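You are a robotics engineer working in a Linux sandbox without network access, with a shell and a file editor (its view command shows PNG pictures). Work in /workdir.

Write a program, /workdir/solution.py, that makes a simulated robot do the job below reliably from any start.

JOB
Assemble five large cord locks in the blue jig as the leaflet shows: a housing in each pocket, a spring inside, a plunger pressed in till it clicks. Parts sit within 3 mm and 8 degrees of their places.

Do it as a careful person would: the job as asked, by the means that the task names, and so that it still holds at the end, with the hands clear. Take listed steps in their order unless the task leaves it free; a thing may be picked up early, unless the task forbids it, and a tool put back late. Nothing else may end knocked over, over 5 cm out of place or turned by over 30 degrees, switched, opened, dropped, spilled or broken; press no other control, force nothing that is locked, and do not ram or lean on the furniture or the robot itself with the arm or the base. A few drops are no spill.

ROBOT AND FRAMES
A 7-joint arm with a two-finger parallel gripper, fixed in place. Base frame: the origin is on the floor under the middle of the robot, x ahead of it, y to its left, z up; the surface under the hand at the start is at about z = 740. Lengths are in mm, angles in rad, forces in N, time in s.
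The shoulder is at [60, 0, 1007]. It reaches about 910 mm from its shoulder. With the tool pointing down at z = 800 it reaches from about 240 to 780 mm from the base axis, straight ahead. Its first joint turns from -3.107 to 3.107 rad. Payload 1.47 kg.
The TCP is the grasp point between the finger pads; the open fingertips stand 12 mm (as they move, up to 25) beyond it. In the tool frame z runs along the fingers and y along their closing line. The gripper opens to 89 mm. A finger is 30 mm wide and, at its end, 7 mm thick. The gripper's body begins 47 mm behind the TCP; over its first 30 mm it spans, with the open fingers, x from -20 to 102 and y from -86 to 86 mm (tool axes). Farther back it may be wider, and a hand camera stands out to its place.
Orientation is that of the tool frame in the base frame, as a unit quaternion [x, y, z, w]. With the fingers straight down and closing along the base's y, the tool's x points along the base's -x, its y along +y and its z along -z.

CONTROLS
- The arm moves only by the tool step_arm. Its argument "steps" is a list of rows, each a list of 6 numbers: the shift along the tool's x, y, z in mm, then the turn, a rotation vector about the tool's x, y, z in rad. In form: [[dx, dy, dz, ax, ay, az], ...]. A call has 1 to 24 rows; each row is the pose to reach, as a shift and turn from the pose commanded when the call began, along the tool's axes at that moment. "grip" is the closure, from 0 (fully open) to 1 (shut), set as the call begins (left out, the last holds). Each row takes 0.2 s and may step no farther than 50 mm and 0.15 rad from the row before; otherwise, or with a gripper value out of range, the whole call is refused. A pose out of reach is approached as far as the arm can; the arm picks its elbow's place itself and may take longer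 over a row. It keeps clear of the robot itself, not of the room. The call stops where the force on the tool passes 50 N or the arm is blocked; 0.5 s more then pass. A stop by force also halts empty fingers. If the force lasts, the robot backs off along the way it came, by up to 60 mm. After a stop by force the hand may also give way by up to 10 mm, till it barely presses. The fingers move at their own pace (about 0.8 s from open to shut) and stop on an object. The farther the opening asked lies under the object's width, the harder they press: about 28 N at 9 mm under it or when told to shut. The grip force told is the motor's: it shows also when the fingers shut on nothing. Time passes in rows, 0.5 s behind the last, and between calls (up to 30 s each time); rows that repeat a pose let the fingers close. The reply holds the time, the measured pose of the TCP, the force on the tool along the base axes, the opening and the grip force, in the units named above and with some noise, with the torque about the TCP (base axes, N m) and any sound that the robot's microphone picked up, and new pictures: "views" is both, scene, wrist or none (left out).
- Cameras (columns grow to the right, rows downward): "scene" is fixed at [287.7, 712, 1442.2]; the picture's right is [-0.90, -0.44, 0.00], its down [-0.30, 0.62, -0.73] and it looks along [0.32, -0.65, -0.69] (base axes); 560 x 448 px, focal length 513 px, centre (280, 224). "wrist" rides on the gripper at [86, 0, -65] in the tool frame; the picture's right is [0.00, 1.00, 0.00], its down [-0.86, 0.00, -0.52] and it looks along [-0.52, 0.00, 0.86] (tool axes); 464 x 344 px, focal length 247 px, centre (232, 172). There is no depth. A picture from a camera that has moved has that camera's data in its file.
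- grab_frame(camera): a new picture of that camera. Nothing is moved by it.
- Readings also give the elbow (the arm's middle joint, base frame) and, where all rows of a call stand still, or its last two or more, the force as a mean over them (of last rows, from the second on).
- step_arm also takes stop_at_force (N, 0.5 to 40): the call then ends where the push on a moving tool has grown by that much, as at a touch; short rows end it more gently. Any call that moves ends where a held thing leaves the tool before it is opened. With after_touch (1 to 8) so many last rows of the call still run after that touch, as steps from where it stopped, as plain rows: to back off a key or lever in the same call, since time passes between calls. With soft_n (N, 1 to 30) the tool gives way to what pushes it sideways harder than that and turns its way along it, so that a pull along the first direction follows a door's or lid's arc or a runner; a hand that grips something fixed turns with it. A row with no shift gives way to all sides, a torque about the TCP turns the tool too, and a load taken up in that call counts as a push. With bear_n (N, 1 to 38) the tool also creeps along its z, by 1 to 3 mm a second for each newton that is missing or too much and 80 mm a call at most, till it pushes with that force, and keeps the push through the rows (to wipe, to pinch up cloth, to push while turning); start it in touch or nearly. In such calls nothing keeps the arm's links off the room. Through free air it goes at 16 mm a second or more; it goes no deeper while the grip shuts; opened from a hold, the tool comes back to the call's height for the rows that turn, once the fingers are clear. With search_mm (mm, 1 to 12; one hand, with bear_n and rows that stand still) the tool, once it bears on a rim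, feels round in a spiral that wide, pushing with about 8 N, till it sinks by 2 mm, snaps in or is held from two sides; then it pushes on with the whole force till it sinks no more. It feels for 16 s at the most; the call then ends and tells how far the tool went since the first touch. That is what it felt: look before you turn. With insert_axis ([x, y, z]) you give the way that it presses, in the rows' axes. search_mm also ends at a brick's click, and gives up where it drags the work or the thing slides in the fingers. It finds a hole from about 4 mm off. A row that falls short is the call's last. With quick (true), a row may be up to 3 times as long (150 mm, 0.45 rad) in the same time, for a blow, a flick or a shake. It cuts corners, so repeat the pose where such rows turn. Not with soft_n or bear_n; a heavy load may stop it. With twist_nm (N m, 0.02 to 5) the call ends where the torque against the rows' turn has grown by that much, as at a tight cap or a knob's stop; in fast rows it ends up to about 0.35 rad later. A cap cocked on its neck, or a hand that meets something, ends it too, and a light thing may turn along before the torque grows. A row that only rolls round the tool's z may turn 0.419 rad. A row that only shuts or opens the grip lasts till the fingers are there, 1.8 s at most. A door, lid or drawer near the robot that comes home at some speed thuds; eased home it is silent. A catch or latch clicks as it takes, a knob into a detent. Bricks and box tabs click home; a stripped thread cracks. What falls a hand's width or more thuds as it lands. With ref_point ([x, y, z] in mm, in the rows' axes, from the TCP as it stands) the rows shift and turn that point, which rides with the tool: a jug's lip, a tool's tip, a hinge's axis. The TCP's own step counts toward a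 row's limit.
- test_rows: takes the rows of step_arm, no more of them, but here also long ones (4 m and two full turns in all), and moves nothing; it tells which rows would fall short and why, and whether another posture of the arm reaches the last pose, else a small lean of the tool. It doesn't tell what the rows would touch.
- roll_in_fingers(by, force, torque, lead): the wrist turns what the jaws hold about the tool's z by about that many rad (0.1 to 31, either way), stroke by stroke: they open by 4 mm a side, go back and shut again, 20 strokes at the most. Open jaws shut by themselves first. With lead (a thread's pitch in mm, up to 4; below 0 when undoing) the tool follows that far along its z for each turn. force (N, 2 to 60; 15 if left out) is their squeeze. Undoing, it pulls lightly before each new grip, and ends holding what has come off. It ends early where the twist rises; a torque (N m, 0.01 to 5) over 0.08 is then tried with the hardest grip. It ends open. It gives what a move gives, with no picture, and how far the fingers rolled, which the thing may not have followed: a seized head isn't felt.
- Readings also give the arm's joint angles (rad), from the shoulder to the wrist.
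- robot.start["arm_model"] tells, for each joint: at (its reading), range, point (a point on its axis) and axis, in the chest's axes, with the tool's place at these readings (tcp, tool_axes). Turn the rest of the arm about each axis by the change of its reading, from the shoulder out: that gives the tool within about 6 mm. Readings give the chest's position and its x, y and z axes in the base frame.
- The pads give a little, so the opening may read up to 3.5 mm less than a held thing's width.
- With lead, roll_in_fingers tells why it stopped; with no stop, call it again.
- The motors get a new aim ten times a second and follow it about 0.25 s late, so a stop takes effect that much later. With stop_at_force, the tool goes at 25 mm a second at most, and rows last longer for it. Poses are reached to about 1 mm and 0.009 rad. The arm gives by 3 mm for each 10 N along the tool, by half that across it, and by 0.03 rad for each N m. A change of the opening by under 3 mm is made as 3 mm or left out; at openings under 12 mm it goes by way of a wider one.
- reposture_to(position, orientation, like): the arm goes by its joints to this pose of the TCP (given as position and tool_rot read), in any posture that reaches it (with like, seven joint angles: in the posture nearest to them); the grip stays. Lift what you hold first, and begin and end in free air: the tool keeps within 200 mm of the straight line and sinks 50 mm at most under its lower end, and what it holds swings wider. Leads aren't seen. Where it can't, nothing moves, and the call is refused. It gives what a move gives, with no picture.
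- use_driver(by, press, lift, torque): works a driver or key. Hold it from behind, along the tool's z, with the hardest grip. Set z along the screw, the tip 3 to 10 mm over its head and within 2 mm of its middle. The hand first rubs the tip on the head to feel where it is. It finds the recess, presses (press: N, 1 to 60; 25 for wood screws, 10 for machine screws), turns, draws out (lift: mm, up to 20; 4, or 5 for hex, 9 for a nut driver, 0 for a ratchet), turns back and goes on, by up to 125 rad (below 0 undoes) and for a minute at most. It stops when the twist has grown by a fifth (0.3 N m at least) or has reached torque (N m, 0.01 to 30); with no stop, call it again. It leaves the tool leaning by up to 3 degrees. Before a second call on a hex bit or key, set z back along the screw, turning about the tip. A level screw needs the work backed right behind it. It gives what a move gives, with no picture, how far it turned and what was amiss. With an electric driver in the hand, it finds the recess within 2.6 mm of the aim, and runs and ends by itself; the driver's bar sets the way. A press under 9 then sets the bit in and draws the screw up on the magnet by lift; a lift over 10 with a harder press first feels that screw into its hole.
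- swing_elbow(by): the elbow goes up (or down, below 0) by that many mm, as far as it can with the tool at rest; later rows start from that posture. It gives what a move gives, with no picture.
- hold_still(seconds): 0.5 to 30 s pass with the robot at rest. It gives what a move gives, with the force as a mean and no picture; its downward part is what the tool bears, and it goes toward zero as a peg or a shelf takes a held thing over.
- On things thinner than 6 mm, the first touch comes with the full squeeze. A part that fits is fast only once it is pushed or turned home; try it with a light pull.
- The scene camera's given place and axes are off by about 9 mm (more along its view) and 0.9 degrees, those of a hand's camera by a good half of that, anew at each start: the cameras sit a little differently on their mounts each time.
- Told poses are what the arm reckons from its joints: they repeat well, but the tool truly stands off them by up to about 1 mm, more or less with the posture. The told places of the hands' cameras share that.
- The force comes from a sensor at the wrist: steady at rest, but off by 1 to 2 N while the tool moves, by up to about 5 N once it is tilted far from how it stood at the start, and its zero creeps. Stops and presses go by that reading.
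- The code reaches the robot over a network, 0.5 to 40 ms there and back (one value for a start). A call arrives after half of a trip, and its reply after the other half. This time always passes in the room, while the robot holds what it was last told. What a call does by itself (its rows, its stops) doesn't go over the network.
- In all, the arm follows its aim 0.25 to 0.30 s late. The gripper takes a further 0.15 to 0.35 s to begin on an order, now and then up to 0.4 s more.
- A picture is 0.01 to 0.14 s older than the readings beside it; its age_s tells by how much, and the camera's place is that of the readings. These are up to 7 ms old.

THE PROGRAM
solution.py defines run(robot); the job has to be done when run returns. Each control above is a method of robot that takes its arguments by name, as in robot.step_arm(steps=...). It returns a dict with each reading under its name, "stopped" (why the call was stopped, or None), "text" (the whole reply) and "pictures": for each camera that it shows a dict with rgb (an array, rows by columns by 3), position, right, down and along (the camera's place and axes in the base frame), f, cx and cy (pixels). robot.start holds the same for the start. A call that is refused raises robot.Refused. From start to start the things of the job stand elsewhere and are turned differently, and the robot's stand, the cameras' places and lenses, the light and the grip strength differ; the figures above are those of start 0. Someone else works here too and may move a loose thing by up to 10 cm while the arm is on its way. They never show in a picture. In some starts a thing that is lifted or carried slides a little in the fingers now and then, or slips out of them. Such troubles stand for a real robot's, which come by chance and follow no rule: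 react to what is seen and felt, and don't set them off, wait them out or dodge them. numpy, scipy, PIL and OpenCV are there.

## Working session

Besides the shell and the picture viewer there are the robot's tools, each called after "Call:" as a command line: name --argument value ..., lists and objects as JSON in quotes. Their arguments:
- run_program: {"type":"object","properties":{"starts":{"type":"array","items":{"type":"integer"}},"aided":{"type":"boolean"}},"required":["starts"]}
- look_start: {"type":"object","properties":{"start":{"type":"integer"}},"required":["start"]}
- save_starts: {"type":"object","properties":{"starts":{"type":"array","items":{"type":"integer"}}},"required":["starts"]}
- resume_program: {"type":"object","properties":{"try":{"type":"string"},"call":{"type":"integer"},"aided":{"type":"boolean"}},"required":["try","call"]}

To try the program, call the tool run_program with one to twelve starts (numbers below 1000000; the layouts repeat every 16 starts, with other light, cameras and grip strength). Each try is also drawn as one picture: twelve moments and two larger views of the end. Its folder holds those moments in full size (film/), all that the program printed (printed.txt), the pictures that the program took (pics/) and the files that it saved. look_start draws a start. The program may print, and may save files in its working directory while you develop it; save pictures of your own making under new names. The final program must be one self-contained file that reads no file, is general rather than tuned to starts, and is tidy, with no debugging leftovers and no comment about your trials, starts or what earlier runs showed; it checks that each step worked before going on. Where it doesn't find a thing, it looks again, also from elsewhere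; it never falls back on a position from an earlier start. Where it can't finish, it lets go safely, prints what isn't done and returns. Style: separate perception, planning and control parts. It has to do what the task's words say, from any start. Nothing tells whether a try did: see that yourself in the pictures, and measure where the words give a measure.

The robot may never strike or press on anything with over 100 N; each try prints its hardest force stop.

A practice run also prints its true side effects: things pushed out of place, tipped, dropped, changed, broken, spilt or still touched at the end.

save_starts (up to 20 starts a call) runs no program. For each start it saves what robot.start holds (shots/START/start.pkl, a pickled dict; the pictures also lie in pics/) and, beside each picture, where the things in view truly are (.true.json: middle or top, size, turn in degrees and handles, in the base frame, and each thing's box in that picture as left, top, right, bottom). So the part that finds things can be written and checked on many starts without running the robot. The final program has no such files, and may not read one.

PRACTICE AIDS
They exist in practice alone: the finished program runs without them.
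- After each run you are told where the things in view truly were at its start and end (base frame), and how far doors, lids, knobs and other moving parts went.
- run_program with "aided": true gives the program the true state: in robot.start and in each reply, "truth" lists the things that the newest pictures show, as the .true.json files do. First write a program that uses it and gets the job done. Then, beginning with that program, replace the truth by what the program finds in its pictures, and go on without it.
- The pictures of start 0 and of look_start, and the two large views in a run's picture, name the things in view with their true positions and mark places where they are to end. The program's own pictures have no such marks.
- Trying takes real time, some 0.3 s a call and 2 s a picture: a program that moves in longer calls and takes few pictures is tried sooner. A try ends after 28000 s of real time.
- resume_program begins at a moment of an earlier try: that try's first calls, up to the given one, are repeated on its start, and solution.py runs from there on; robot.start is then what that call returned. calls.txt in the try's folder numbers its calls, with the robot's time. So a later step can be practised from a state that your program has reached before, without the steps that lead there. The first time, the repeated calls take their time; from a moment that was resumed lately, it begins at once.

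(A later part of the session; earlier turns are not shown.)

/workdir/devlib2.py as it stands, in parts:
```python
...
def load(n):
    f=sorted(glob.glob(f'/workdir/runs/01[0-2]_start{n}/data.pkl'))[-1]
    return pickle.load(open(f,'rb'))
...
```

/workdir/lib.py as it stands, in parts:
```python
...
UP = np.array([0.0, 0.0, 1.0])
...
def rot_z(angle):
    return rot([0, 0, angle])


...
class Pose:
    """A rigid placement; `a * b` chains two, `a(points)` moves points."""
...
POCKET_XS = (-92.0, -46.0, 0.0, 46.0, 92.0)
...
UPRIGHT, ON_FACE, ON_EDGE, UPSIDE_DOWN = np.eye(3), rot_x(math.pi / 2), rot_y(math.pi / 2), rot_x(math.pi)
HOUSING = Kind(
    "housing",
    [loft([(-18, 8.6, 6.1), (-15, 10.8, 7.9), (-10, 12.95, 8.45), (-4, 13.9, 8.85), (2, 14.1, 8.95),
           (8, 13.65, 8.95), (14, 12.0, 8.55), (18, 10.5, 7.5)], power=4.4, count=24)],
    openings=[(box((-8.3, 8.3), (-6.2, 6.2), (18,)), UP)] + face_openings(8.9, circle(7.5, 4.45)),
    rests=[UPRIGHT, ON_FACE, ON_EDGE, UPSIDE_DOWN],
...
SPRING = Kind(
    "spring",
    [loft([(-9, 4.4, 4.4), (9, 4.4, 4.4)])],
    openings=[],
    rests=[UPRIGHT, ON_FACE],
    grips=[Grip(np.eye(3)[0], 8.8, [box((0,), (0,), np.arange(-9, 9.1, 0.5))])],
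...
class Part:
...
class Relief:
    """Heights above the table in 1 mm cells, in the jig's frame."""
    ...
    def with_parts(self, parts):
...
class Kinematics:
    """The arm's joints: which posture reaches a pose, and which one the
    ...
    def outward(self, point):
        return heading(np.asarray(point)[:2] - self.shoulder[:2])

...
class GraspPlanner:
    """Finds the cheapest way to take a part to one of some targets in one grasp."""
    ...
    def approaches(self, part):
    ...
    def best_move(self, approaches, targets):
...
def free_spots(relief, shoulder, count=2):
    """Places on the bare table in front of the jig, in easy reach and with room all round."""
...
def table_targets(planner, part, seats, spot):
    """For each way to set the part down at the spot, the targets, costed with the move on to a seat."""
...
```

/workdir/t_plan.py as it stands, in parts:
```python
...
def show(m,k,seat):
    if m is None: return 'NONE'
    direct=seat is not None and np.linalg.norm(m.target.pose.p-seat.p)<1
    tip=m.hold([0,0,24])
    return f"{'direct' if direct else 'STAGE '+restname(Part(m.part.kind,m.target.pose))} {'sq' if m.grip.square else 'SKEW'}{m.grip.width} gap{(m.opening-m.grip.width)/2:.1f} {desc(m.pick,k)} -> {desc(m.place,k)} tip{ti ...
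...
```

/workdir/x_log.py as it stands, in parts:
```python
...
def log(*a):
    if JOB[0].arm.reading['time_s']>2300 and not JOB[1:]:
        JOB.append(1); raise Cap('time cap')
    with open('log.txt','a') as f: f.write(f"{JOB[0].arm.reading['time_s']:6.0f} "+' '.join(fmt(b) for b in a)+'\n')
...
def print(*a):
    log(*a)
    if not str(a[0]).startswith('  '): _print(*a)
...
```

Call:
run_program --starts '[57,46,35,37,39,43,45,32,34,36,38]' --aided true

```text
start 57: the program ran to its end; ended at 843 s after 565 calls; force stops 0; side effects: none; picture: runs/022_start57/film.png
truly, at the start (base frame, mm): large housing middle [507.0, -393.0, 758.0], turned 59.0 degrees; large spring middle [796.0, -434.0, 749.0], turned 17.0 degrees; large housing middle [575.0, -301.0, 758.0], turned 135.0 degrees; large spring middle [611.0, -431.0, 749.0], turned 136.0 degrees; large housing middle [502.0, -319.0, 758.0], turned 43.0 degrees; large spring middle [433.0, -533.0, 749.0], turned 50.0 degrees; large housing middle [503.0, -543.0, 758.0], turned -107.0 degrees; large spring middle [544.0, -574.0, 761.0], turned -6.0 degrees; large housing middle [524.0, -673.0, 758.0], turned -17.0 degrees; large spring middle [583.0, -440.0, 749.0], turned 87.0 degrees; large plunger middle [546.0, -218.0, 745.0], turned 171.0 degrees; large plunger middle [563.0, -647.0, 745.0], turned 22.0 degrees; large plunger middle [643.0, -330.0, 762.0], turned -96.0 degrees; large plunger middle [505.0, -248.0, 745.0], turned -10.0 degrees; large plunger middle [440.0, -612.0, 745.0], turned -58.0 degrees; spring peg bar middle [616.0, -497.0, 749.0], turned -137.0 degrees
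truly, at the end (base frame, mm): large housing middle [580.0, -396.0, 764.0], turned -135.0 degrees; large housing middle [646.0, -331.0, 764.0], turned -135.0 degrees; large housing middle [613.0, -363.0, 764.0], turned 44.0 degrees; large housing middle [548.0, -428.0, 764.0], turned 45.0 degrees; large housing middle [515.0, -461.0, 764.0], turned 45.0 degrees; large plunger middle [613.0, -363.0, 778.0], turned 43.0 degrees; large plunger middle [580.0, -396.0, 778.0], turned 45.0 degrees; large plunger middle [515.0, -461.0, 778.0], turned -135.0 degrees; large plunger middle [646.0, -331.0, 778.0], turned 47.0 degrees; large plunger middle [548.0, -428.0, 778.0], turned 45.0 degrees; spring peg bar middle [616.0, -497.0, 749.0], turned -137.0 degrees; plunger holder middle [654.0, -534.0, 746.0], turned -135.0 degrees; stop collar middle [403.0, -643.0, 750.0], turned -135.0 degrees; press nest middle [304.0, -544.0, 753.0], turned -135.0 degrees; press nest middle [336.0, -612.0, 753.0], turned -135.0 degrees; lock leaflet middle [791.0, -607.0, 873.0], turned -135.0 degrees
5 of 5 cord locks are assembled.
sim 843s real 1087s cpu 94s

start 46: the program ran to its end; ended at 939 s after 623 calls; force stops 0; side effects: none; picture: runs/022_start46/film.png
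truly, at the start (base frame, mm): large housing middle [771.0, 26.0, 758.0], turned 178.0 degrees; large spring middle [414.0, -190.0, 749.0], turned -93.0 degrees; large housing middle [482.0, -69.0, 758.0], turned 139.0 degrees; large housing middle [668.0, -324.0, 758.0], turned -145.0 degrees; large spring middle [485.0, -303.0, 749.0], turned 38.0 degrees; large housing middle [518.0, 29.0, 758.0], turned 51.0 degrees; large spring middle [730.0, -57.0, 749.0], turned -115.0 degrees; large housing middle [598.0, -18.0, 758.0], turned 31.0 degrees; large spring middle [660.0, -23.0, 761.0], turned 106.0 degrees; large plunger middle [480.0, -414.0, 745.0], turned -91.0 degrees; large plunger middle [436.0, -249.0, 745.0], turned -31.0 degrees; large plunger middle [766.0, -152.0, 745.0], turned 150.0 degrees; large plunger middle [590.0, -169.0, 761.0], turned 112.0 degrees; large plunger middle [695.0, -395.0, 745.0], turned 104.0 degrees; press nest middle [500.0, -470.0, 753.0], turned -90.0 degrees; press nest middle [510.0, -530.0, 753.0], turned -90.0 degrees
truly, at the end (base frame, mm): large housing middle [590.0, -170.0, 764.0], turned 90.0 degrees; large housing middle [590.0, -78.0, 764.0], turned 90.0 degrees; large housing middle [590.0, -262.0, 764.0], turned 90.0 degrees; large housing middle [590.0, -216.0, 764.0], turned -90.0 degrees; large housing middle [590.0, -124.0, 764.0], turned -90.0 degrees; large plunger middle [590.0, -124.0, 778.0], turned -89.0 degrees; large plunger middle [590.0, -78.0, 778.0], turned 89.0 degrees; large plunger middle [590.0, -216.0, 778.0], turned 90.0 degrees; large plunger middle [590.0, -262.0, 778.0], turned -90.0 degrees; large plunger middle [590.0, -170.0, 778.0], turned 92.0 degrees; plunger holder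 middle [740.0, -215.0, 746.0], turned -90.0 degrees; spring peg bar middle [653.0, -61.0, 749.0], turned -93.0 degrees; stop collar middle [640.0, -470.0, 750.0], turned -90.0 degrees; press nest middle [500.0, -470.0, 753.0], turned -90.0 degrees; press nest middle [570.0, -495.0, 753.0], turned -90.0 degrees; return spring middle [710.0, -475.0, 762.0], turned -90.0 degrees
Pocket 1, housing: it is gone from its place; looking again.
5 of 5 cord locks are assembled.
sim 940s real 1212s cpu 118s

start 35: the program ran to its end; ended at 932 s after 610 calls; force stops 0; side effects: none; picture: runs/022_start35/film.png
truly, at the start (base frame, mm): large housing middle [457.0, 57.0, 758.0], turned 67.0 degrees; large spring middle [776.0, 212.0, 749.0], turned -66.0 degrees; large housing middle [689.0, 85.0, 758.0], turned -82.0 degrees; large spring middle [632.0, -126.0, 749.0], turned 88.0 degrees; large housing middle [673.0, 253.0, 758.0], turned 145.0 degrees; large spring middle [569.0, 56.0, 749.0], turned 2.0 degrees; large housing middle [393.0, 10.0, 758.0], turned -23.0 degrees; large spring middle [489.0, -81.0, 749.0], turned 97.0 degrees; large housing middle [606.0, 163.0, 758.0], turned -47.0 degrees; large spring middle [517.0, 205.0, 749.0], turned -6.0 degrees; large plunger middle [736.0, -156.0, 745.0], turned 67.0 degrees; large plunger middle [495.0, 145.0, 745.0], turned -129.0 degrees; large plunger middle [707.0, -29.0, 745.0], turned -130.0 degrees; large plunger middle [695.0, -83.0, 745.0], turned 142.0 degrees; large plunger middle [574.0, -151.0, 745.0], turned -143.0 degrees; sample case middle [600.0, 455.0, 759.0], turned -90.0 degrees
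truly, at the end (base frame, mm): large housing middle [640.0, 80.0, 764.0], turned 90.0 degrees; large housing middle [640.0, 126.0, 764.0], turned 90.0 degrees; large housing middle [640.0, 34.0, 764.0], turned -90.0 degrees; large housing middle [640.0, -12.0, 764.0], turned -90.0 degrees; large housing middle [640.0, 172.0, 764.0], turned 90.0 degrees; large plunger middle [640.0, -12.0, 778.0], turned 90.0 degrees; large plunger middle [640.0, 126.0, 778.0], turned 91.0 degrees; large plunger middle [640.0, 172.0, 778.0], turned 90.0 degrees; large plunger middle [640.0, 80.0, 778.0], turned 88.0 degrees; large plunger middle [640.0, 34.0, 778.0], turned 90.0 degrees; plunger holder middle [790.0, 35.0, 746.0], turned -90.0 degrees; spring peg bar middle [730.0, 125.0, 749.0], turned -90.0 degrees; stop collar middle [690.0, -220.0, 750.0], turned -90.0 degrees; press nest middle [550.0, -220.0, 753.0], turned -90.0 degrees; press nest middle [620.0, -245.0, 753.0], turned -90.0 degrees; return spring middle [760.0, -225.0, 762.0], turned -90.0 degrees
Pocket 4, plunger: it slipped out of the fingers; looking again.
5 of 5 cord locks are assembled.
sim 932s real 1268s cpu 157s

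start 37: the program ran to its end; ended at 901 s after 614 calls; force stops 0; side effects: none; picture: runs/022_start37/film.png
truly, at the start (base frame, mm): large housing middle [459.0, 38.0, 758.0], turned 52.0 degrees; large spring middle [583.0, 100.0, 749.0], turned -28.0 degrees; large housing middle [535.0, 95.0, 758.0], turned 28.0 degrees; large spring middle [475.0, 210.0, 749.0], turned 68.0 degrees; large housing middle [552.0, 170.0, 758.0], turned -87.0 degrees; large spring middle [452.0, 142.0, 749.0], turned 55.0 degrees; large housing middle [638.0, 333.0, 758.0], turned 105.0 degrees; large spring middle [511.0, 214.0, 749.0], turned 40.0 degrees; large housing middle [718.0, 25.0, 758.0], turned 26.0 degrees; large spring middle [472.0, 101.0, 749.0], turned -101.0 degrees; large plunger middle [596.0, -32.0, 745.0], turned 97.0 degrees; large plunger middle [680.0, 107.0, 745.0], turned 158.0 degrees; large plunger middle [574.0, 288.0, 745.0], turned 161.0 degrees; large plunger middle [611.0, -124.0, 745.0], turned -21.0 degrees; large plunger middle [675.0, 286.0, 745.0], turned -126.0 degrees; press nest middle [550.0, -170.0, 753.0], turned -90.0 degrees
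truly, at the end (base frame, mm): large housing middle [640.0, 130.0, 764.0], turned 90.0 degrees; large housing middle [640.0, 176.0, 764.0], turned 90.0 degrees; large housing middle [640.0, 222.0, 764.0], turned -90.0 degrees; large housing middle [640.0, 38.0, 764.0], turned 90.0 degrees; large housing middle [640.0, 84.0, 764.0], turned 90.0 degrees; large plunger middle [640.0, 222.0, 778.0], turned 90.0 degrees; large plunger middle [640.0, 130.0, 778.0], turned 91.0 degrees; large plunger middle [640.0, 84.0, 778.0], turned 89.0 degrees; large plunger middle [640.0, 38.0, 778.0], turned 90.0 degrees; large plunger middle [640.0, 176.0, 778.0], turned 92.0 degrees; plunger holder middle [790.0, 85.0, 746.0], turned -90.0 degrees; spring peg bar middle [730.0, 175.0, 749.0], turned -90.0 degrees; stop collar middle [690.0, -170.0, 750.0], turned -90.0 degrees; press nest middle [550.0, -170.0, 753.0], turned -90.0 degrees; press nest middle [620.0, -195.0, 753.0], turned -90.0 degrees; return spring middle [760.0, -175.0, 762.0], turned -90.0 degrees
5 of 5 cord locks are assembled.
sim 901s real 1105s cpu 86s

start 39: the program ran to its end; ended at 1227 s after 778 calls; force stops 0; side effects: none; picture: runs/022_start39/film.png
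truly, at the start (base frame, mm): large housing middle [484.0, 45.0, 758.0], turned -73.0 degrees; large spring middle [491.0, 226.0, 749.0], turned 52.0 degrees; large housing middle [509.0, 102.0, 758.0], turned -11.0 degrees; large spring middle [541.0, 333.0, 749.0], turned -93.0 degrees; large housing middle [682.0, -101.0, 758.0], turned -79.0 degrees; large spring middle [417.0, 264.0, 749.0], turned -105.0 degrees; large housing middle [372.0, 158.0, 758.0], turned -159.0 degrees; large housing middle [537.0, 55.0, 758.0], turned 1.0 degrees; large spring middle [548.0, 95.0, 749.0], turned -166.0 degrees; large plunger middle [577.0, -114.0, 745.0], turned 156.0 degrees; large plunger middle [527.0, 268.0, 745.0], turned 127.0 degrees; large plunger middle [633.0, 329.0, 745.0], turned 78.0 degrees; large plunger middle [544.0, -49.0, 745.0], turned -166.0 degrees; large plunger middle [673.0, 13.0, 745.0], turned -86.0 degrees; press nest middle [500.0, -170.0, 753.0], turned -90.0 degrees; press nest middle [570.0, -195.0, 753.0], turned -90.0 degrees
truly, at the end (base frame, mm): large housing middle [590.0, 84.0, 764.0], turned 90.0 degrees; large spring middle [491.0, 130.0, 744.0], turned 107.0 degrees; large housing middle [590.0, 176.0, 764.0], turned 90.0 degrees; large housing middle [590.0, 38.0, 764.0], turned 90.0 degrees; large housing middle [590.0, 222.0, 764.0], turned -90.0 degrees; large housing middle [590.0, 130.0, 764.0], turned 90.0 degrees; large plunger middle [577.0, -114.0, 745.0], turned 156.0 degrees; large plunger middle [590.0, 222.0, 778.0], turned 90.0 degrees; large plunger middle [590.0, 176.0, 778.0], turned 91.0 degrees; large plunger middle [590.0, 84.0, 778.0], turned 90.0 degrees; large plunger middle [590.0, 130.0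, 778.0], turned 90.0 degrees; spring peg bar middle [680.0, 175.0, 749.0], turned -90.0 degrees; plunger holder middle [740.0, 85.0, 746.0], turned -90.0 degrees; lock leaflet middle [895.0, 117.0, 873.0], turned -90.0 degrees; stop collar middle [640.0, -170.0, 750.0], turned -90.0 degrees; press nest middle [500.0, -170.0, 753.0], turned -90.0 degrees
Pocket 4, housing: it slipped out of the fingers; looking again.
Pocket 2, spring: it slipped out of the fingers; looking again.
Pocket 2, plunger: it slipped out of the fingers; looking again.
Not done: pocket 5 has no spring, no plunger.
4 of 5 cord locks are assembled.
sim 1227s real 1621s cpu 296s

start 43: the program ran to its end; ended at 966 s after 646 calls; force stops 0; side effects: none; picture: runs/022_start43/film.png
truly, at the start (base frame, mm): large housing middle [729.0, -17.0, 758.0], turned 64.0 degrees; large spring middle [543.0, 92.0, 749.0], turned 106.0 degrees; large housing middle [593.0, -97.0, 758.0], turned 64.0 degrees; large spring middle [694.0, 172.0, 755.0], turned 115.0 degrees; large housing middle [498.0, 221.0, 758.0], turned -100.0 degrees; large spring middle [500.0, 41.0, 749.0], turned 40.0 degrees; large housing middle [622.0, 223.0, 758.0], turned 105.0 degrees; large spring middle [576.0, 131.0, 749.0], turned 128.0 degrees; large housing middle [691.0, -107.0, 758.0], turned -82.0 degrees; large spring middle [738.0, 68.0, 749.0], turned 100.0 degrees; large plunger middle [484.0, 73.0, 745.0], turned -92.0 degrees; large plunger middle [609.0, 168.0, 745.0], turned -30.0 degrees; large plunger middle [712.0, 258.0, 745.0], turned -161.0 degrees; large plunger middle [781.0, -113.0, 745.0], turned -96.0 degrees; large plunger middle [821.0, 237.0, 745.0], turned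 179.0 degrees; press nest middle [600.0, -220.0, 753.0], turned -90.0 degrees
truly, at the end (base frame, mm): large housing middle [690.0, 80.0, 764.0], turned 90.0 degrees; large housing middle [690.0, 34.0, 764.0], turned 90.0 degrees; large housing middle [690.0, 126.0, 764.0], turned -90.0 degrees; large housing middle [690.0, 172.0, 764.0], turned 90.0 degrees; large housing middle [690.0, -12.0, 764.0], turned -90.0 degrees; large plunger middle [690.0, 172.0, 778.0], turned 90.0 degrees; large plunger middle [690.0, 126.0, 778.0], turned 90.0 degrees; large plunger middle [690.0, 80.0, 778.0], turned 90.0 degrees; large plunger middle [690.0, -12.0, 778.0], turned 90.0 degrees; large plunger middle [690.0, 34.0, 778.0], turned 91.0 degrees; plunger holder middle [840.0, 35.0, 746.0], turned -90.0 degrees; spring peg bar middle [780.0, 125.0, 749.0], turned -90.0 degrees; stop collar middle [740.0, -220.0, 750.0], turned -90.0 degrees; press nest middle [600.0, -220.0, 753.0], turned -90.0 degrees; press nest middle [670.0, -245.0, 753.0], turned -90.0 degrees; lock leaflet middle [978.0, 67.0, 873.0], turned -89.0 degrees
5 of 5 cord locks are assembled.
sim 966s real 1251s cpu 135s

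start 45: the program ran to its end; ended at 934 s after 607 calls; force stops 0; side effects: none; picture: runs/022_start45/film.png
truly, at the start (base frame, mm): large housing middle [529.0, -28.0, 758.0], turned 149.0 degrees; large spring middle [769.0, -66.0, 749.0], turned 10.0 degrees; large housing middle [464.0, -155.0, 758.0], turned -85.0 degrees; large spring middle [650.0, 260.0, 749.0], turned -159.0 degrees; large housing middle [758.0, -135.0, 758.0], turned 2.0 degrees; large spring middle [447.0, 248.0, 749.0], turned -54.0 degrees; large housing middle [390.0, 83.0, 758.0], turned 49.0 degrees; large spring middle [453.0, -14.0, 749.0], turned 131.0 degrees; large housing middle [603.0, 232.0, 758.0], turned -55.0 degrees; large plunger middle [644.0, 167.0, 745.0], turned -152.0 degrees; large plunger middle [493.0, -105.0, 745.0], turned 60.0 degrees; large plunger middle [605.0, -166.0, 745.0], turned -92.0 degrees; large plunger middle [629.0, -103.0, 745.0], turned -12.0 degrees; large plunger middle [663.0, -44.0, 745.0], turned -80.0 degrees; press nest middle [510.0, -280.0, 753.0], turned -90.0 degrees; press nest middle [500.0, -220.0, 753.0], turned -90.0 degrees
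truly, at the end (base frame, mm): large housing middle [590.0, 80.0, 764.0], turned -90.0 degrees; large housing middle [590.0, 34.0, 764.0], turned 90.0 degrees; large housing middle [590.0, -12.0, 764.0], turned -90.0 degrees; large housing middle [590.0, 172.0, 764.0], turned 90.0 degrees; large housing middle [590.0, 126.0, 764.0], turned 90.0 degrees; large plunger middle [590.0, 126.0, 778.0], turned 89.0 degrees; large plunger middle [590.0, 172.0, 778.0], turned 90.0 degrees; large plunger middle [590.0, -12.0, 778.0], turned 90.0 degrees; large plunger middle [590.0, 34.0, 778.0], turned 90.0 degrees; large plunger middle [590.0, 80.0, 778.0], turned 90.0 degrees; plunger holder middle [740.0, 35.0, 746.0], turned -90.0 degrees; spring peg bar middle [680.0, 125.0, 749.0], turned -90.0 degrees; stop collar middle [640.0, -220.0, 750.0], turned -90.0 degrees; press nest middle [500.0, -220.0, 753.0], turned -90.0 degrees; press nest middle [570.0, -245.0, 753.0], turned -90.0 degrees; return spring middle [710.0, -225.0, 762.0], turned -90.0 degrees
Pocket 2, plunger: it is gone from its place; looking again.
5 of 5 cord locks are assembled.
sim 934s real 1203s cpu 133s

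start 32: the program ran to its end; ended at 1157 s after 774 calls; force stops 0; side effects: none; picture: runs/022_start32/film.png
truly, at the start (base frame, mm): large housing middle [492.0, 71.0, 758.0], turned 52.0 degrees; large spring middle [754.0, 102.0, 749.0], turned 151.0 degrees; large housing middle [484.0, 295.0, 758.0], turned 137.0 degrees; large spring middle [638.0, 375.0, 749.0], turned 58.0 degrees; large housing middle [588.0, 309.0, 758.0], turned 100.0 degrees; large spring middle [712.0, -19.0, 749.0], turned 68.0 degrees; large housing middle [703.0, 27.0, 758.0], turned -2.0 degrees; large spring middle [764.0, 246.0, 749.0], turned 167.0 degrees; large housing middle [470.0, -10.0, 758.0], turned 133.0 degrees; large spring middle [551.0, 52.0, 749.0], turned -86.0 degrees; large plunger middle [575.0, 383.0, 745.0], turned -145.0 degrees; large plunger middle [544.0, -53.0, 745.0], turned -98.0 degrees; large plunger middle [690.0, 128.0, 745.0], turned 165.0 degrees; large plunger middle [553.0, 212.0, 745.0], turned -154.0 degrees; large plunger middle [530.0, 148.0, 745.0], turned -91.0 degrees; sample case middle [600.0, 555.0, 759.0], turned -90.0 degrees
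truly, at the end (base frame, mm): large housing middle [640.0, 134.0, 764.0], turned 90.0 degrees; large housing middle [641.0, 272.0, 764.0], turned -90.0 degrees; large housing middle [640.0, 226.0, 764.0], turned 90.0 degrees; large housing middle [640.0, 180.0, 764.0], turned 90.0 degrees; large housing middle [641.0, 88.0, 764.0], turned -90.0 degrees; large plunger middle [640.0, 180.0, 778.0], turned 90.0 degrees; large plunger middle [640.0, 134.0, 778.0], turned 91.0 degrees; large plunger middle [640.0, 226.0, 778.0], turned 90.0 degrees; large plunger middle [640.0, 88.0, 778.0], turned 89.0 degrees; large plunger middle [641.0, 272.0, 778.0], turned 90.0 degrees; plunger holder middle [790.0, 135.0, 746.0], turned -90.0 degrees; spring peg bar middle [730.0, 225.0, 749.0], turned -90.0 degrees; stop collar middle [690.0, -120.0, 750.0], turned -90.0 degrees; press nest middle [550.0, -120.0, 753.0], turned -90.0 degrees; press nest middle [620.0, -145.0, 753.0], turned -90.0 degrees; lock leaflet middle [935.0, 179.0, 873.0], turned -94.0 degrees
Pocket 3, housing: test drop; looking again.
Pocket 2, spring: test drop; looking again.
Pocket 4, spring: test drop; looking again.
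Pocket 2, plunger: test drop; looking again.
Pocket 4, plunger: test drop; looking again.
Pocket 5, plunger: it is gone from its place; looking again.
5 of 5 cord locks are assembled.
sim 1157s real 1374s cpu 139s

start 34: the program ran to its end; ended at 1238 s after 815 calls; force stops 0; side effects: none; picture: runs/022_start34/film.png
truly, at the start (base frame, mm): large housing middle [702.0, 372.0, 758.0], turned 96.0 degrees; large spring middle [481.0, 366.0, 749.0], turned 88.0 degrees; large housing middle [637.0, 3.0, 758.0], turned 73.0 degrees; large housing middle [552.0, 180.0, 758.0], turned -32.0 degrees; large spring middle [638.0, -42.0, 749.0], turned 141.0 degrees; large housing middle [626.0, 143.0, 758.0], turned 165.0 degrees; large spring middle [758.0, 9.0, 749.0], turned 109.0 degrees; large housing middle [446.0, 143.0, 758.0], turned -75.0 degrees; large spring middle [569.0, 323.0, 749.0], turned -56.0 degrees; large plunger middle [488.0, 287.0, 745.0], turned 89.0 degrees; large plunger middle [532.0, 131.0, 745.0], turned 174.0 degrees; large plunger middle [689.0, 73.0, 745.0], turned 82.0 degrees; large plunger middle [751.0, 373.0, 745.0], turned 164.0 degrees; large plunger middle [633.0, 227.0, 745.0], turned -114.0 degrees; press nest middle [500.0, -120.0, 753.0], turned -90.0 degrees; press nest middle [570.0, -145.0, 753.0], turned -90.0 degrees
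truly, at the end (base frame, mm): large housing middle [590.0, 134.0, 764.0], turned 90.0 degrees; large housing middle [590.0, 180.0, 764.0], turned 90.0 degrees; large housing middle [590.0, 226.0, 764.0], turned 90.0 degrees; large housing middle [590.0, 88.0, 764.0], turned 90.0 degrees; large housing middle [590.0, 272.0, 764.0], turned -90.0 degrees; large plunger middle [590.0, 180.0, 778.0], turned 91.0 degrees; large plunger middle [590.0, 272.0, 778.0], turned 90.0 degrees; large plunger middle [590.0, 88.0, 778.0], turned -89.0 degrees; large plunger middle [590.0, 134.0, 778.0], turned 91.0 degrees; large plunger middle [590.0, 226.0, 778.0], turned 89.0 degrees; plunger holder middle [740.0, 135.0, 746.0], turned -90.0 degrees; spring peg bar middle [680.0, 225.0, 749.0], turned -90.0 degrees; stop collar middle [640.0, -120.0, 750.0], turned -90.0 degrees; press nest middle [500.0, -120.0, 753.0], turned -90.0 degrees; press nest middle [570.0, -145.0, 753.0], turned -90.0 degrees; stop collar middle [640.0, -180.0, 750.0], turned -90.0 degrees
Pocket 3, housing: test drop; looking again.
Pocket 2, spring: test drop; looking again.
Pocket 4, spring: it slipped out of the fingers; looking again.
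Pocket 2, plunger: test drop; looking again.
Pocket 4, plunger: test drop; looking again.
5 of 5 cord locks are assembled.
sim 1238s real 1470s cpu 179s

start 36: the program ran to its end; ended at 1923 s after 1145 calls; force stops 0; side effects: none; picture: runs/022_start36/film.png
truly, at the start (base frame, mm): large housing middle [575.0, 372.0, 758.0], turned -19.0 degrees; large spring middle [540.0, 243.0, 749.0], turned -91.0 degrees; large housing middle [457.0, 230.0, 758.0], turned -34.0 degrees; large spring middle [757.0, 295.0, 749.0], turned 50.0 degrees; large housing middle [501.0, 138.0, 758.0], turned -114.0 degrees; large spring middle [775.0, 278.0, 744.0], turned 105.0 degrees; large housing middle [732.0, 127.0, 758.0], turned 0.0 degrees; large spring middle [538.0, 273.0, 749.0], turned -85.0 degrees; large housing middle [676.0, 142.0, 758.0], turned -38.0 degrees; large spring middle [593.0, 200.0, 749.0], turned 124.0 degrees; large plunger middle [505.0, 359.0, 745.0], turned 77.0 degrees; large plunger middle [504.0, 26.0, 745.0], turned 39.0 degrees; large plunger middle [588.0, 164.0, 745.0], turned -92.0 degrees; large plunger middle [826.0, 45.0, 745.0], turned 0.0 degrees; large plunger middle [804.0, 380.0, 745.0], turned -35.0 degrees
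truly, at the end (base frame, mm): large housing middle [641.0, 322.0, 764.0], turned 90.0 degrees; large housing middle [640.0, 276.0, 764.0], turned 91.0 degrees; large housing middle [640.0, 230.0, 764.0], turned -90.0 degrees; large housing middle [640.0, 184.0, 764.0], turned 90.0 degrees; large housing middle [640.0, 138.0, 764.0], turned 90.0 degrees; large plunger middle [640.0, 138.0, 778.0], turned -90.0 degrees; large plunger middle [640.0, 230.0, 778.0], turned 89.0 degrees; large plunger middle [641.0, 322.0, 778.0], turned 90.0 degrees; large plunger middle [640.0, 184.0, 778.0], turned 91.0 degrees; large plunger middle [640.0, 276.0, 778.0], turned 92.0 degrees; spring peg bar middle [730.0, 275.0, 749.0], turned -90.0 degrees; plunger holder middle [802.0, 216.0, 746.0], turned -88.0 degrees; stop collar middle [690.0, -70.0, 750.0], turned -90.0 degrees; press nest middle [550.0, -70.0, 753.0], turned -90.0 degrees; press nest middle [620.0, -95.0, 753.0], turned -90.0 degrees; return spring middle [760.0, -75.0, 762.0], turned -90.0 degrees
Pocket 3, housing: test drop; looking again.
Pocket 2, spring: test drop; looking again.
Pocket 3, spring: no way there; looking again.
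Pocket 3, spring: it slipped out of the fingers; looking again.
Pocket 3, spring: test drop; looking again.
Pocket 5, spring: it is gone from its place; looking again.
Pocket 2, plunger: it slipped out of the fingers; looking again.
Pocket 2, plunger: test drop; looking again.
Pocket 2, plunger: it is gone from its place; looking again.
Pocket 4, plunger: it slipped out of the fingers; looking again.
Pocket 4, plunger: test drop; looking again.
5 of 5 cord locks are assembled.
sim 1923s real 2271s cpu 464s

start 38: the program ran to its end; ended at 1656 s after 1016 calls; force stops 0; side effects: none; picture: runs/022_start38/film.png
truly, at the start (base frame, mm): large housing middle [497.0, 167.0, 758.0], turned 3.0 degrees; large spring middle [702.0, 118.0, 744.0], turned 73.0 degrees; large housing middle [474.0, 66.0, 758.0], turned 125.0 degrees; large spring middle [720.0, 283.0, 749.0], turned 75.0 degrees; large housing middle [527.0, 103.0, 758.0], turned 115.0 degrees; large spring middle [574.0, -104.0, 749.0], turned -99.0 degrees; large housing middle [335.0, 115.0, 758.0], turned -131.0 degrees; large spring middle [403.0, 76.0, 749.0], turned -161.0 degrees; large housing middle [499.0, 18.0, 758.0], turned 80.0 degrees; large spring middle [451.0, -61.0, 749.0], turned 132.0 degrees; large plunger middle [628.0, -102.0, 745.0], turned -60.0 degrees; large plunger middle [757.0, 64.0, 745.0], turned 26.0 degrees; large plunger middle [608.0, 288.0, 745.0], turned -133.0 degrees; large plunger middle [738.0, -146.0, 745.0], turned -9.0 degrees; large plunger middle [661.0, -38.0, 745.0], turned -141.0 degrees; press nest middle [500.0, -220.0, 753.0], turned -90.0 degrees
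truly, at the end (base frame, mm): large housing middle [590.0, 172.0, 764.0], turned 90.0 degrees; large spring middle [500.0, 100.0, 744.0], turned 103.0 degrees; large housing middle [590.0, 34.0, 764.0], turned -90.0 degrees; large housing middle [590.0, 126.0, 764.0], turned -90.0 degrees; large housing middle [590.0, -12.0, 764.0], turned 90.0 degrees; large housing middle [590.0, 80.0, 764.0], turned 90.0 degrees; large plunger middle [590.0, 80.0, 778.0], turned -91.0 degrees; large plunger middle [590.0, 126.0, 778.0], turned 90.0 degrees; large plunger middle [590.0, 172.0, 778.0], turned 90.0 degrees; large plunger middle [590.0, 34.0, 778.0], turned 90.0 degrees; large plunger middle [500.0, 20.0, 745.0], turned 93.0 degrees; spring peg bar middle [650.0, 129.0, 749.0], turned -91.0 degrees; lock leaflet middle [889.0, 80.0, 873.0], turned -90.0 degrees; stop collar middle [640.0, -220.0, 750.0], turned -90.0 degrees; press nest middle [500.0, -220.0, 753.0], turned -90.0 degrees; return spring middle [710.0, -225.0, 762.0], turned -90.0 degrees
Pocket 3, housing: test drop; looking again.
Pocket 2, spring: test drop; looking again.
Pocket 4, spring: test drop; looking again.
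Pocket 5, spring: it is gone from its place; looking again.
Pocket 5, spring: it is gone from its place; looking again.
Pocket 5, spring: it is gone from its place; looking again.
Pocket 2, plunger: test drop; looking again.
Pocket 4, plunger: it slipped out of the fingers; looking again.
Not done: pocket 5 has no spring, no plunger.
4 of 5 cord locks are assembled.
sim 1656s real 2032s cpu 391s
```

```bash
cd /workdir && sort -n /tmp/mem.txt | tail -1; cat > flt.sh <<'E'
#!/bin/bash
# flt.sh RUN [t0 t1]
grep -v "   push\|   truth\|confirm\|  seat\|grip \|lower (\|press touch" runs/$1/log.txt | awk -v a=${2:-0} -v b=${3:-99999} '$1>=a && $1<=b' | cut -c1-${W:-210}
E
chmod +x flt.sh; ./flt.sh 022_start39 300 1000; echo; ./flt.sh 022_start38 300 1400
```

```text
2967
   302 spring 0 [548.8,95.86,750.92] 0.56 SEAT sq8.8 gap5.0 t-0 y4 -> t-0 y-23 tip[-0.0,-0.0,1.0] drop24.0 cost0.10
   332 spring 1 [491.57,226.94,750.84] 0.63 SEAT sq8.8 gap5.0 t0 y-13 -> t0 y-18 tip[0.0,0.0,1.0] drop23.9 cost0.10
   344 stop stopped in row 1: the held thing left the tool; the commanded pose is now the measured one [0.35,0.1,-0.01,-0.0,0.0,0.0]
   344 Pocket 2, spring: it slipped out of the fingers; looking again.
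   352 near ((plunger [527.61,269.68,746.31] 0.98) (spring [541.23,333.77,750.92] 0.75) (spring [486.44,225.8,746.29] 0.69) (spring [417.68,264.58,750.91] 0.60))
   360 spring 1 [417.52,264.78,750.92] 0.56 SEAT sq8.8 gap5.0 t-0 y8 -> t-0 y-18 tip[0.0,-0.0,1.0] drop24.0 cost0.10
   392 spring 2 [541.52,333.84,750.93] 0.61 SEAT sq8.8 gap5.0 t0 y-5 -> t-0 y-14 tip[0.0,-0.0,1.0] drop24.0 cost0.10
   428 spring 3 [765.72,-11.79,750.9] 0.63 SEAT sq8.8 gap5.0 t30 y1 -> t29 y81 tip[0.0,-12.0,8.0] drop24.6 cost0.97
   476 spring 4 [486.02,226.21,746.29] 0.73 STAGE sq8.8 gap5.0 t-0 y-12 -> t-0 y0 tip[0.0,-2.0,-0.0] drop0.0 cost3.22
   505 spring 4 [491.74,130.81,746.31] 0.73 NONE
   505 drag spring [491.74,130.81,746.31] None
   549 stock ((p [633.0,331.0,746.0] 1.07) (p [578.0,-113.0,746.0] 1.01) (p [674.0,14.0,746.0] 1.00) (p [528.0,270.0,746.0] 1.00) (p [545.0,-48.0,746.0] 0.95) (s [492.0,131.0,746.0] 0.64))
   570 spring 4 [491.99,130.7,746.2] 0.66 NONE
   570 drag spring [491.99,130.7,746.2] None
   617 stock ((p [633.0,331.0,746.0] 1.04) (p [528.0,270.0,746.0] 1.02) (p [578.0,-113.0,746.0] 0.98) (p [674.0,14.0,746.0] 0.93) (p [546.0,-48.0,746.0] 0.90) (s [492.0,131.0,746.0] 0.58))
   650 spring 4 [491.89,130.5,746.23] 0.60 NONE
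   650 drag spring [491.89,130.5,746.23] None
   693 stock ((p [674.0,14.0,746.0] 1.07) (p [528.0,270.0,746.0] 1.03) (p [546.0,-48.0,746.0] 1.02) (p [633.0,331.0,746.0] 0.98) (p [578.0,-113.0,746.0] 0.89) (s [492.0,131.0,746.0] 0.70))
   706 spring 4 [492.32,131.44,746.15] 0.71 NONE
   706 drag spring [492.32,131.44,746.15] None
   749 stock ((p [633.0,331.0,746.0] 1.07) (p [528.0,270.0,746.0] 1.02) (p [578.0,-112.0,746.0] 1.01) (p [674.0,14.0,746.0] 0.99) (p [545.0,-48.0,746.0] 0.95) (s [492.0,131.0,746.0] 0.63))
   769 spring 4 [491.85,130.68,746.19] 0.75 NONE
   769 drag spring [491.85,130.68,746.19] None
   778 spring 4 [491.66,130.65,746.19] 0.76 NONE
   778 drag spring [491.66,130.65,746.19] None
   786 spring 4 [491.73,130.68,746.19] 0.79 NONE
   786 drag spring [491.73,130.68,746.19] None
   794 spring 4 [491.82,130.67,746.19] 0.78 NONE
   794 drag spring [491.82,130.67,746.19] None
   803 spring 4 [491.71,130.68,746.19] 0.76 NONE
   803 drag spring [491.71,130.68,746.19] None
   811 spring 4 [491.71,130.77,746.19] 0.78 NONE
   811 drag spring [491.71,130.77,746.19] None
   819 spring 4 [491.77,130.73,746.18] 0.77 NONE
   819 drag spring [491.77,130.73,746.18] None
   827 spring 4 [491.7,130.73,746.18] 0.75 NONE
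   827 drag spring [491.7,130.73,746.18] None
   836 spring 4 [491.66,130.78,746.18] 0.75 NONE
   836 drag spring [491.66,130.78,746.18] None
   843 spring 4 [491.74,130.77,746.18] 0.76 NONE
   843 drag spring [491.74,130.77,746.18] None
   851 spring 4 [491.62,130.76,746.18] 0.71 NONE
   851 drag spring [491.62,130.76,746.18] None
   860 plunger 0 [527.31,269.95,746.22] 0.99 SEAT sq13.7 gap5.0 t-30 y7 -> t60 y-24 tip[-0.0,5.0,3.0] drop4.6 cost1.09
   919 plunger 1 [633.26,330.07,746.19] 0.89 STAGE sq13.7 gap5.0 t-0 y-42 -> t-0 y45 tip[-0.0,-2.0,1.0] drop0.0 cost1.44
   936 stop stopped in row 4: the held thing left the tool; the commanded pose is now the measured one [-116.69,-86.9,0.3,0.0,-0.0,0.98]
   936 Pocket 2, plunger: it slipped out of the fingers; looking again.
   943 near ((plunger [608.82,313.09,746.24] 0.95))
   951 plunger 1 [608.67,312.98,746.25] 0.83 STAGE sq13.7 gap5.0 t-0 y-30 -> t0 y45 tip[-0.0,-2.0,2.0] drop0.0 cost1.43
   985 plunger 1 [461.28,201.05,746.28] 1.00 SEAT sq13.7 gap5.0 t-40 y44 -> t50 y-19 tip[-0.0,7.0,1.0] drop3.2 cost0.99

   318 housing 4 [334.22,114.91,758.22] 0.92 SEAT sq17.9 gap5.0 t-0 y27 -> t0 y-89 tip[0.0,-0.0,-1.0] drop0.0 cost0.17
   353 spring 0 [450.24,-60.51,749.12] 0.45 SEAT sq8.8 gap5.0 t0 y9 -> t-0 y-18 tip[0.0,-0.0,1.0] drop24.0 cost0.10
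   385 spring 1 [402.0,76.32,749.08] 0.51 SEAT sq8.8 gap5.0 t0 y17 -> t-0 y-13 tip[0.0,-0.0,1.0] drop23.9 cost0.10
   402 CHAOS from [-29.0,4.0,79.0] (([-21.0,5.0,32.0] 0))
   402 Pocket 2, spring: test drop; looking again.
   411 near ((spring [700.28,118.59,744.47] 0.56) (spring [593.2,101.31,766.5] 0.29))
   415 spring 1 [590.35,98.75,766.5] 0.46 NONE
   420 spring 1 [701.54,119.05,744.47] 0.66 STAGE sq8.8 gap5.0 t0 y-27 -> t-0 y0 tip[0.0,-2.0,-14.0] drop0.0 cost3.36
   460 spring 1 [592.16,101.75,771.1] 0.45 SEAT sq8.8 gap2.5 t45 y-102 -> t45 y-14 tip[0.0,-10.0,12.0] drop24.1 cost1.59
   490 refused [0.77,0.19,-0.53,2.3,0.17,0.36,0.92] [0.71,0.23,-0.21,2.57,0.74,-0.47,-0.27]
   513 spring 2 [498.98,100.73,744.5] 0.72 NONE
   525 spring 2 [572.96,-103.42,749.08] 0.49 SEAT sq8.8 gap5.0 t-0 y11 -> t-0 y-9 tip[0.0,-0.0,1.0] drop23.9 cost0.10
   563 spring 3 [499.29,101.03,744.49] 0.61 NONE
   573 spring 3 [718.73,284.01,749.1] 0.57 SEAT sq8.8 gap5.0 t10 y7 -> t10 y-4 tip[0.0,-0.0,2.0] drop24.5 cost0.21
   597 CHAOS from [53.0,-20.0,75.0] (([0.0,1.0,18.0] 0))
   597 Pocket 4, spring: test drop; looking again.
   604 near ((plunger [658.97,-37.09,744.3] 0.98) (spring [498.93,100.32,744.5] 0.73))
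   610 spring 3 [499.18,101.02,744.49] 0.69 NONE
   610 drag spring [499.18,101.02,744.49] None
   654 stock ((p [606.0,288.0,744.0] 1.01) (p [659.0,-37.0,744.0] 0.99) (p [627.0,-101.0,744.0] 0.98) (p [737.0,-145.0,744.0] 0.86) (p [755.0,64.0,744.0] 0.76) (s [444.0,-98.0,744.0] 0.72) (s [499.0,100.0,744.0
   670 spring 3 [498.81,100.96,744.45] 0.64 NONE
   680 spring 3 [444.5,-98.08,744.49] 0.72 STAGE sq8.8 gap5.0 t60 y-125 -> t-20 y0 tip[0.0,10.0,-2.0] drop0.0 cost2.70
   722 spring 3 [469.49,190.41,749.1] 0.50 SEAT sq8.8 gap5.0 t-0 y5 -> t-0 y-4 tip[0.0,-0.0,1.0] drop24.0 cost0.10
   756 spring 4 [499.08,100.95,744.44] 0.72 NONE
   756 drag spring [499.08,100.95,744.44] None
   802 stock ((p [606.0,288.0,744.0] 0.98) (p [627.0,-101.0,744.0] 0.97) (p [659.0,-37.0,744.0] 0.96) (p [737.0,-145.0,744.0] 0.85) (p [755.0,65.0,744.0] 0.79) (s [499.0,101.0,744.0] 0.69) (s [694.0,419.0,749.0
   816 spring 4 [499.22,101.34,744.49] 0.74 NONE
   828 Pocket 5, spring: it is gone from its place; looking again.
   836 near ((spring [676.55,420.66,749.11] 0.31))
   840 spring 4 [499.44,100.91,744.49] 0.59 NONE
   853 Pocket 5, spring: it is gone from its place; looking again.
   860 near ((spring [676.48,420.54,749.1] 0.30))
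   864 spring 4 [499.15,100.75,744.49] 0.72 NONE
   864 drag spring [499.15,100.75,744.49] None
   878 Pocket 5, spring: it is gone from its place; looking again.
   885 near ((spring [676.52,420.58,749.11] 0.33))
   889 spring 4 [499.15,100.66,744.5] 0.77 NONE
   889 drag spring [499.15,100.66,744.5] None
   889 drag spring [676.52,420.58,749.11] None
   933 stock ((p [606.0,288.0,744.0] 0.96) (p [659.0,-37.0,744.0] 0.95) (p [626.0,-101.0,744.0] 0.93) (p [736.0,-145.0,744.0] 0.90) (p [755.0,64.0,744.0] 0.89) (s [498.0,101.0,744.0] 0.72))
   964 spring 4 [498.97,100.74,744.4] 0.52 NONE
   964 drag spring [498.97,100.74,744.4] None
  1008 stock ((p [659.0,-37.0,744.0] 1.04) (p [606.0,288.0,744.0] 0.96) (p [626.0,-102.0,744.0] 0.96) (p [736.0,-145.0,744.0] 0.86) (p [755.0,65.0,744.0] 0.82) (s [498.0,100.0,744.0] 0.71))
  1019 spring 4 [499.08,100.96,744.4] 0.68 NONE
  1019 drag spring [499.08,100.96,744.4] None
  1066 stock ((p [659.0,-37.0,744.0] 1.01) (p [606.0,288.0,744.0] 1.00) (p [627.0,-101.0,744.0] 0.98) (p [737.0,-145.0,744.0] 0.82) (p [755.0,65.0,744.0] 0.77) (s [499.0,101.0,744.0] 0.73))
  1079 spring 4 [499.22,100.87,744.45] 0.69 NONE
  1079 drag spring [499.22,100.87,744.45] None
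  1087 spring 4 [498.98,100.91,744.46] 0.64 NONE
  1087 drag spring [498.98,100.91,744.46] None
  1095 spring 4 [499.04,100.95,744.46] 0.61 NONE
  1095 drag spring [499.04,100.95,744.46] None
  1103 spring 4 [499.02,100.84,744.46] 0.63 NONE
  1103 drag spring [499.02,100.84,744.46] None
  1111 spring 4 [499.05,100.89,744.46] 0.65 NONE
  1111 drag spring [499.05,100.89,744.46] None
  1118 spring 4 [498.98,100.87,744.46] 0.59 NONE
  1118 drag spring [498.98,100.87,744.46] None
  1126 spring 4 [499.0,100.92,744.46] 0.62 NONE
  1126 drag spring [499.0,100.92,744.46] None
  1134 spring 4 [499.03,100.98,744.46] 0.63 NONE
  1134 drag spring [499.03,100.98,744.46] None
  1141 spring 4 [499.03,100.91,744.46] 0.65 NONE
  1141 drag spring [499.03,100.91,744.46] None
  1150 plunger 0 [606.32,288.06,744.29] 0.82 STAGE sq13.7 gap5.0 t-0 y109 -> t-0 y0 tip[0.0,-2.0,1.0] drop0.0 cost1.57
  1191 plunger 0 [469.14,190.07,744.45] 0.89 SEAT sq13.7 gap5.0 t-40 y0 -> t50 y-19 tip[0.0,7.0,1.0] drop3.2 cost0.97
  1249 plunger 1 [755.98,64.23,744.28] 0.55 STAGE sq13.7 gap2.0 t35 y-68 -> t35 y0 tip[0.0,6.0,26.0] drop0.0 cost3.26
  1278 refused [0.6,0.31,-0.37,2.14,-0.02,0.36,0.7] [0.44,-0.01,0.0,2.74,-0.0,-0.2,0.0]
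  1296 plunger 1 [660.16,-37.12,744.35] 0.76 STAGE sq13.7 gap5.0 t0 y-47 -> t0 y-90 tip[-0.0,-2.0,1.0] drop0.0 cost1.60
  1336 plunger 1 [499.12,20.73,744.44] 0.83 SEAT sq13.7 gap5.0 t-35 y88 -> t55 y-14 tip[0.0,6.0,1.0] drop4.1 cost1.08
  1360 CHAOS from [-59.0,-21.0,84.0] (([-92.0,1.0,38.0] 0) ([-52.0,-46.0,5.0] 90))
  1360 Pocket 2, plunger: test drop; looking again.
  1368 near ((plunger [541.38,132.22,744.4] 0.92) (plunger [467.98,189.63,744.46] 0.88) (spring [498.6,100.68,744.49] 0.84))
  1374 plunger 1 [542.17,132.28,744.39] 0.78 STAGE sq13.7 gap5.0 t-0 y-37 -> t-0 y0 tip[-0.0,-2.0,1.0] drop0.0 cost1.39
```

```bash
cd /workdir && cat > t_up.py <<'P'
from devlib2 import *
from t_plan import show
import sys
n=int(sys.argv[1]); D=load(n); k=Kinematics(D['start']); H,p,R=pickle.load(open(f'v/ob{n}.pkl','rb')); jig=Pose(p,R); ob=Relief(jig,H)
rel=ob.with_parts([Part(HOUSING,jig*Pose([x,0,24])) for x in POCKET_XS])
spots=free_spots(rel,k.shoulder); print('layout',n,[(rel.into(s).round()[:2],round(np.linalg.norm((s-k.shoulder)[:2]))) for s in spots])
pl=GraspPlanner(k,rel)
for spot in spots:
  for deg in range(0,180,30):
    part=Part(SPRING,Pose(spot+UP*4.4,rot_z(k.outward(spot)+math.radians(deg))@ON_FACE)); A=pl.approaches(part); out=[]; t0=time.time()
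    for s2 in spots:
        T=list(itertools.islice(table_targets(pl,part,[],s2),2))
        m=pl.best_move(A,T[0]+T[1]); out.append(show(m,k,None)[14:] if m else 'NONE')
    print(deg,*out,f'{time.time()-t0:.0f}s',sep=' | ',flush=True)
P
(python3 t_up.py 7 > /tmp/u1 & python3 t_up.py 11 > /tmp/u2; wait); cat /tmp/u1 /tmp/u2 | cut -c1-230
```

```text
layout 7 [(array([   0., -100.]), 450), (array([ -70., -130.]), 447)]
0 | sq8.8 gap5.0 tilt  60 yaw  -92 -> tilt -20 yaw   -0 tip[  0. -10.  -2.] drop0.0 cost2.49 | sq8.8 gap5.0 tilt  60 yaw  -92 -> tilt -20 yaw    0 tip[  0. -10.  -2.] drop0.0 cost2.49 | 2s
30 | sq8.8 gap5.0 tilt  60 yaw  -62 -> tilt -20 yaw   -0 tip[ -0. -10.  -4.] drop0.0 cost2.65 | sq8.8 gap5.0 tilt  60 yaw  -62 -> tilt -20 yaw    0 tip[ -0. -10.  -4.] drop0.0 cost2.65 | 2s
60 | sq8.8 gap5.0 tilt  60 yaw  -31 -> tilt -20 yaw   -0 tip[ -0. -10.  -4.] drop0.0 cost2.55 | sq8.8 gap5.0 tilt  60 yaw  -31 -> tilt -20 yaw    0 tip[ -0. -10.  -4.] drop0.0 cost2.55 | 1s
90 | sq8.8 gap5.0 tilt  60 yaw    0 -> tilt -20 yaw   -0 tip[  0. -10.  -4.] drop0.0 cost2.52 | sq8.8 gap5.0 tilt  60 yaw    0 -> tilt -20 yaw    0 tip[  0. -10.  -4.] drop0.0 cost2.52 | 1s
120 | sq8.8 gap5.0 tilt  60 yaw   31 -> tilt -20 yaw   -0 tip[  0. -10.  -4.] drop0.0 cost2.55 | sq8.8 gap5.0 tilt  60 yaw   31 -> tilt -20 yaw    0 tip[  0. -10.  -4.] drop0.0 cost2.55 | 1s
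150 | sq8.8 gap5.0 tilt  60 yaw -122 -> tilt -20 yaw    0 tip[ 0. 10. -2.] drop0.0 cost2.57 | sq8.8 gap5.0 tilt  60 yaw -122 -> tilt -20 yaw    0 tip[ 0. 10. -2.] drop0.0 cost2.57 | 2s
0 | sq8.8 gap5.0 tilt  60 yaw  -92 -> tilt -20 yaw   -0 tip[ -0. -10.  -2.] drop0.0 cost2.49 | sq8.8 gap5.0 tilt  60 yaw  -92 -> tilt -20 yaw    0 tip[ -0. -10.  -2.] drop0.0 cost2.49 | 2s
30 | sq8.8 gap5.0 tilt  60 yaw  -62 -> tilt -20 yaw   -0 tip[  0. -10.  -4.] drop0.0 cost2.65 | sq8.8 gap5.0 tilt  60 yaw  -62 -> tilt -20 yaw    0 tip[  0. -10.  -4.] drop0.0 cost2.65 | 2s
60 | sq8.8 gap5.0 tilt  60 yaw  -31 -> tilt -20 yaw   -0 tip[ -0. -10.  -4.] drop0.0 cost2.55 | sq8.8 gap5.0 tilt  60 yaw  -31 -> tilt -20 yaw    0 tip[ -0. -10.  -4.] drop0.0 cost2.55 | 2s
90 | sq8.8 gap5.0 tilt  60 yaw   -0 -> tilt -20 yaw   -0 tip[  0. -10.  -2.] drop0.0 cost2.55 | sq8.8 gap5.0 tilt  60 yaw   -0 -> tilt -20 yaw    0 tip[  0. -10.  -2.] drop0.0 cost2.55 | 1s
120 | sq8.8 gap5.0 tilt  60 yaw   31 -> tilt -20 yaw   -0 tip[  0. -10.  -4.] drop0.0 cost2.55 | sq8.8 gap5.0 tilt  60 yaw   31 -> tilt -20 yaw    0 tip[  0. -10.  -4.] drop0.0 cost2.55 | 2s
150 | sq8.8 gap5.0 tilt  60 yaw -122 -> tilt -20 yaw   -0 tip[-0. 10. -4.] drop0.0 cost2.57 | sq8.8 gap5.0 tilt  60 yaw -122 -> tilt -20 yaw    0 tip[-0. 10. -4.] drop0.0 cost2.57 | 2s
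layout 11 [(array([ -10., -190.]), 449), (array([  60., -180.]), 451)]
0 | sq8.8 gap5.0 tilt  60 yaw  -92 -> tilt -20 yaw    0 tip[ -0. -10.  -2.] drop0.0 cost2.49 | sq8.8 gap5.0 tilt  60 yaw  -92 -> tilt -20 yaw   -0 tip[ -0. -10.  -2.] drop0.0 cost2.49 | 2s
30 | sq8.8 gap5.0 tilt  60 yaw  122 -> tilt -20 yaw    0 tip[-0. 10. -4.] drop0.0 cost2.57 | sq8.8 gap5.0 tilt  60 yaw  122 -> tilt -20 yaw   -0 tip[-0. 10. -4.] drop0.0 cost2.57 | 2s
60 | sq8.8 gap5.0 tilt  60 yaw  -31 -> tilt -20 yaw    0 tip[  0. -10.  -2.] drop0.0 cost2.56 | sq8.8 gap5.0 tilt  60 yaw  -31 -> tilt -20 yaw   -0 tip[  0. -10.  -2.] drop0.0 cost2.56 | 2s
90 | sq8.8 gap5.0 tilt  60 yaw    0 -> tilt -20 yaw    0 tip[  0. -10.  -4.] drop0.0 cost2.53 | sq8.8 gap5.0 tilt  60 yaw    0 -> tilt -20 yaw   -0 tip[  0. -10.  -4.] drop0.0 cost2.53 | 1s
120 | sq8.8 gap5.0 tilt  60 yaw   31 -> tilt -20 yaw    0 tip[ -0. -10.  -4.] drop0.0 cost2.55 | sq8.8 gap5.0 tilt  60 yaw   31 -> tilt -20 yaw   -0 tip[ -0. -10.  -4.] drop0.0 cost2.55 | 2s
150 | sq8.8 gap5.0 tilt  60 yaw -122 -> tilt -20 yaw    0 tip[-0. 10. -2.] drop0.0 cost2.57 | sq8.8 gap5.0 tilt  60 yaw -122 -> tilt -20 yaw   -0 tip[-0. 10. -2.] drop0.0 cost2.57 | 2s
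0 | sq8.8 gap5.0 tilt  60 yaw  -92 -> tilt -20 yaw    0 tip[  0. -10.  -2.] drop0.0 cost2.49 | sq8.8 gap5.0 tilt  60 yaw  -92 -> tilt -20 yaw   -0 tip[  0. -10.  -2.] drop0.0 cost2.49 | 2s
30 | sq8.8 gap5.0 tilt  60 yaw  122 -> tilt -20 yaw    0 tip[ 0. 10. -4.] drop0.0 cost2.57 | sq8.8 gap5.0 tilt  60 yaw  122 -> tilt -20 yaw   -0 tip[ 0. 10. -4.] drop0.0 cost2.57 | 2s
60 | sq8.8 gap5.0 tilt  60 yaw  -31 -> tilt -20 yaw    0 tip[ -0. -10.  -4.] drop0.0 cost2.55 | sq8.8 gap5.0 tilt  60 yaw  -31 -> tilt -20 yaw   -0 tip[ -0. -10.  -4.] drop0.0 cost2.55 | 2s
90 | sq8.8 gap5.0 tilt  60 yaw    0 -> tilt -20 yaw    0 tip[ -0. -10.  -4.] drop0.0 cost2.52 | sq8.8 gap5.0 tilt  60 yaw    0 -> tilt -20 yaw   -0 tip[ -0. -10.  -4.] drop0.0 cost2.52 | 1s
120 | sq8.8 gap5.0 tilt  60 yaw   31 -> tilt -20 yaw    0 tip[ -0. -10.  -4.] drop0.0 cost2.55 | sq8.8 gap5.0 tilt  60 yaw   31 -> tilt -20 yaw   -0 tip[ -0. -10.  -4.] drop0.0 cost2.55 | 2s
150 | sq8.8 gap5.0 tilt  60 yaw -122 -> tilt -20 yaw    0 tip[-0. 10. -2.] drop0.0 cost2.57 | sq8.8 gap5.0 tilt  60 yaw -122 -> tilt -20 yaw   -0 tip[-0. 10. -2.] drop0.0 cost2.57 | 2s
```

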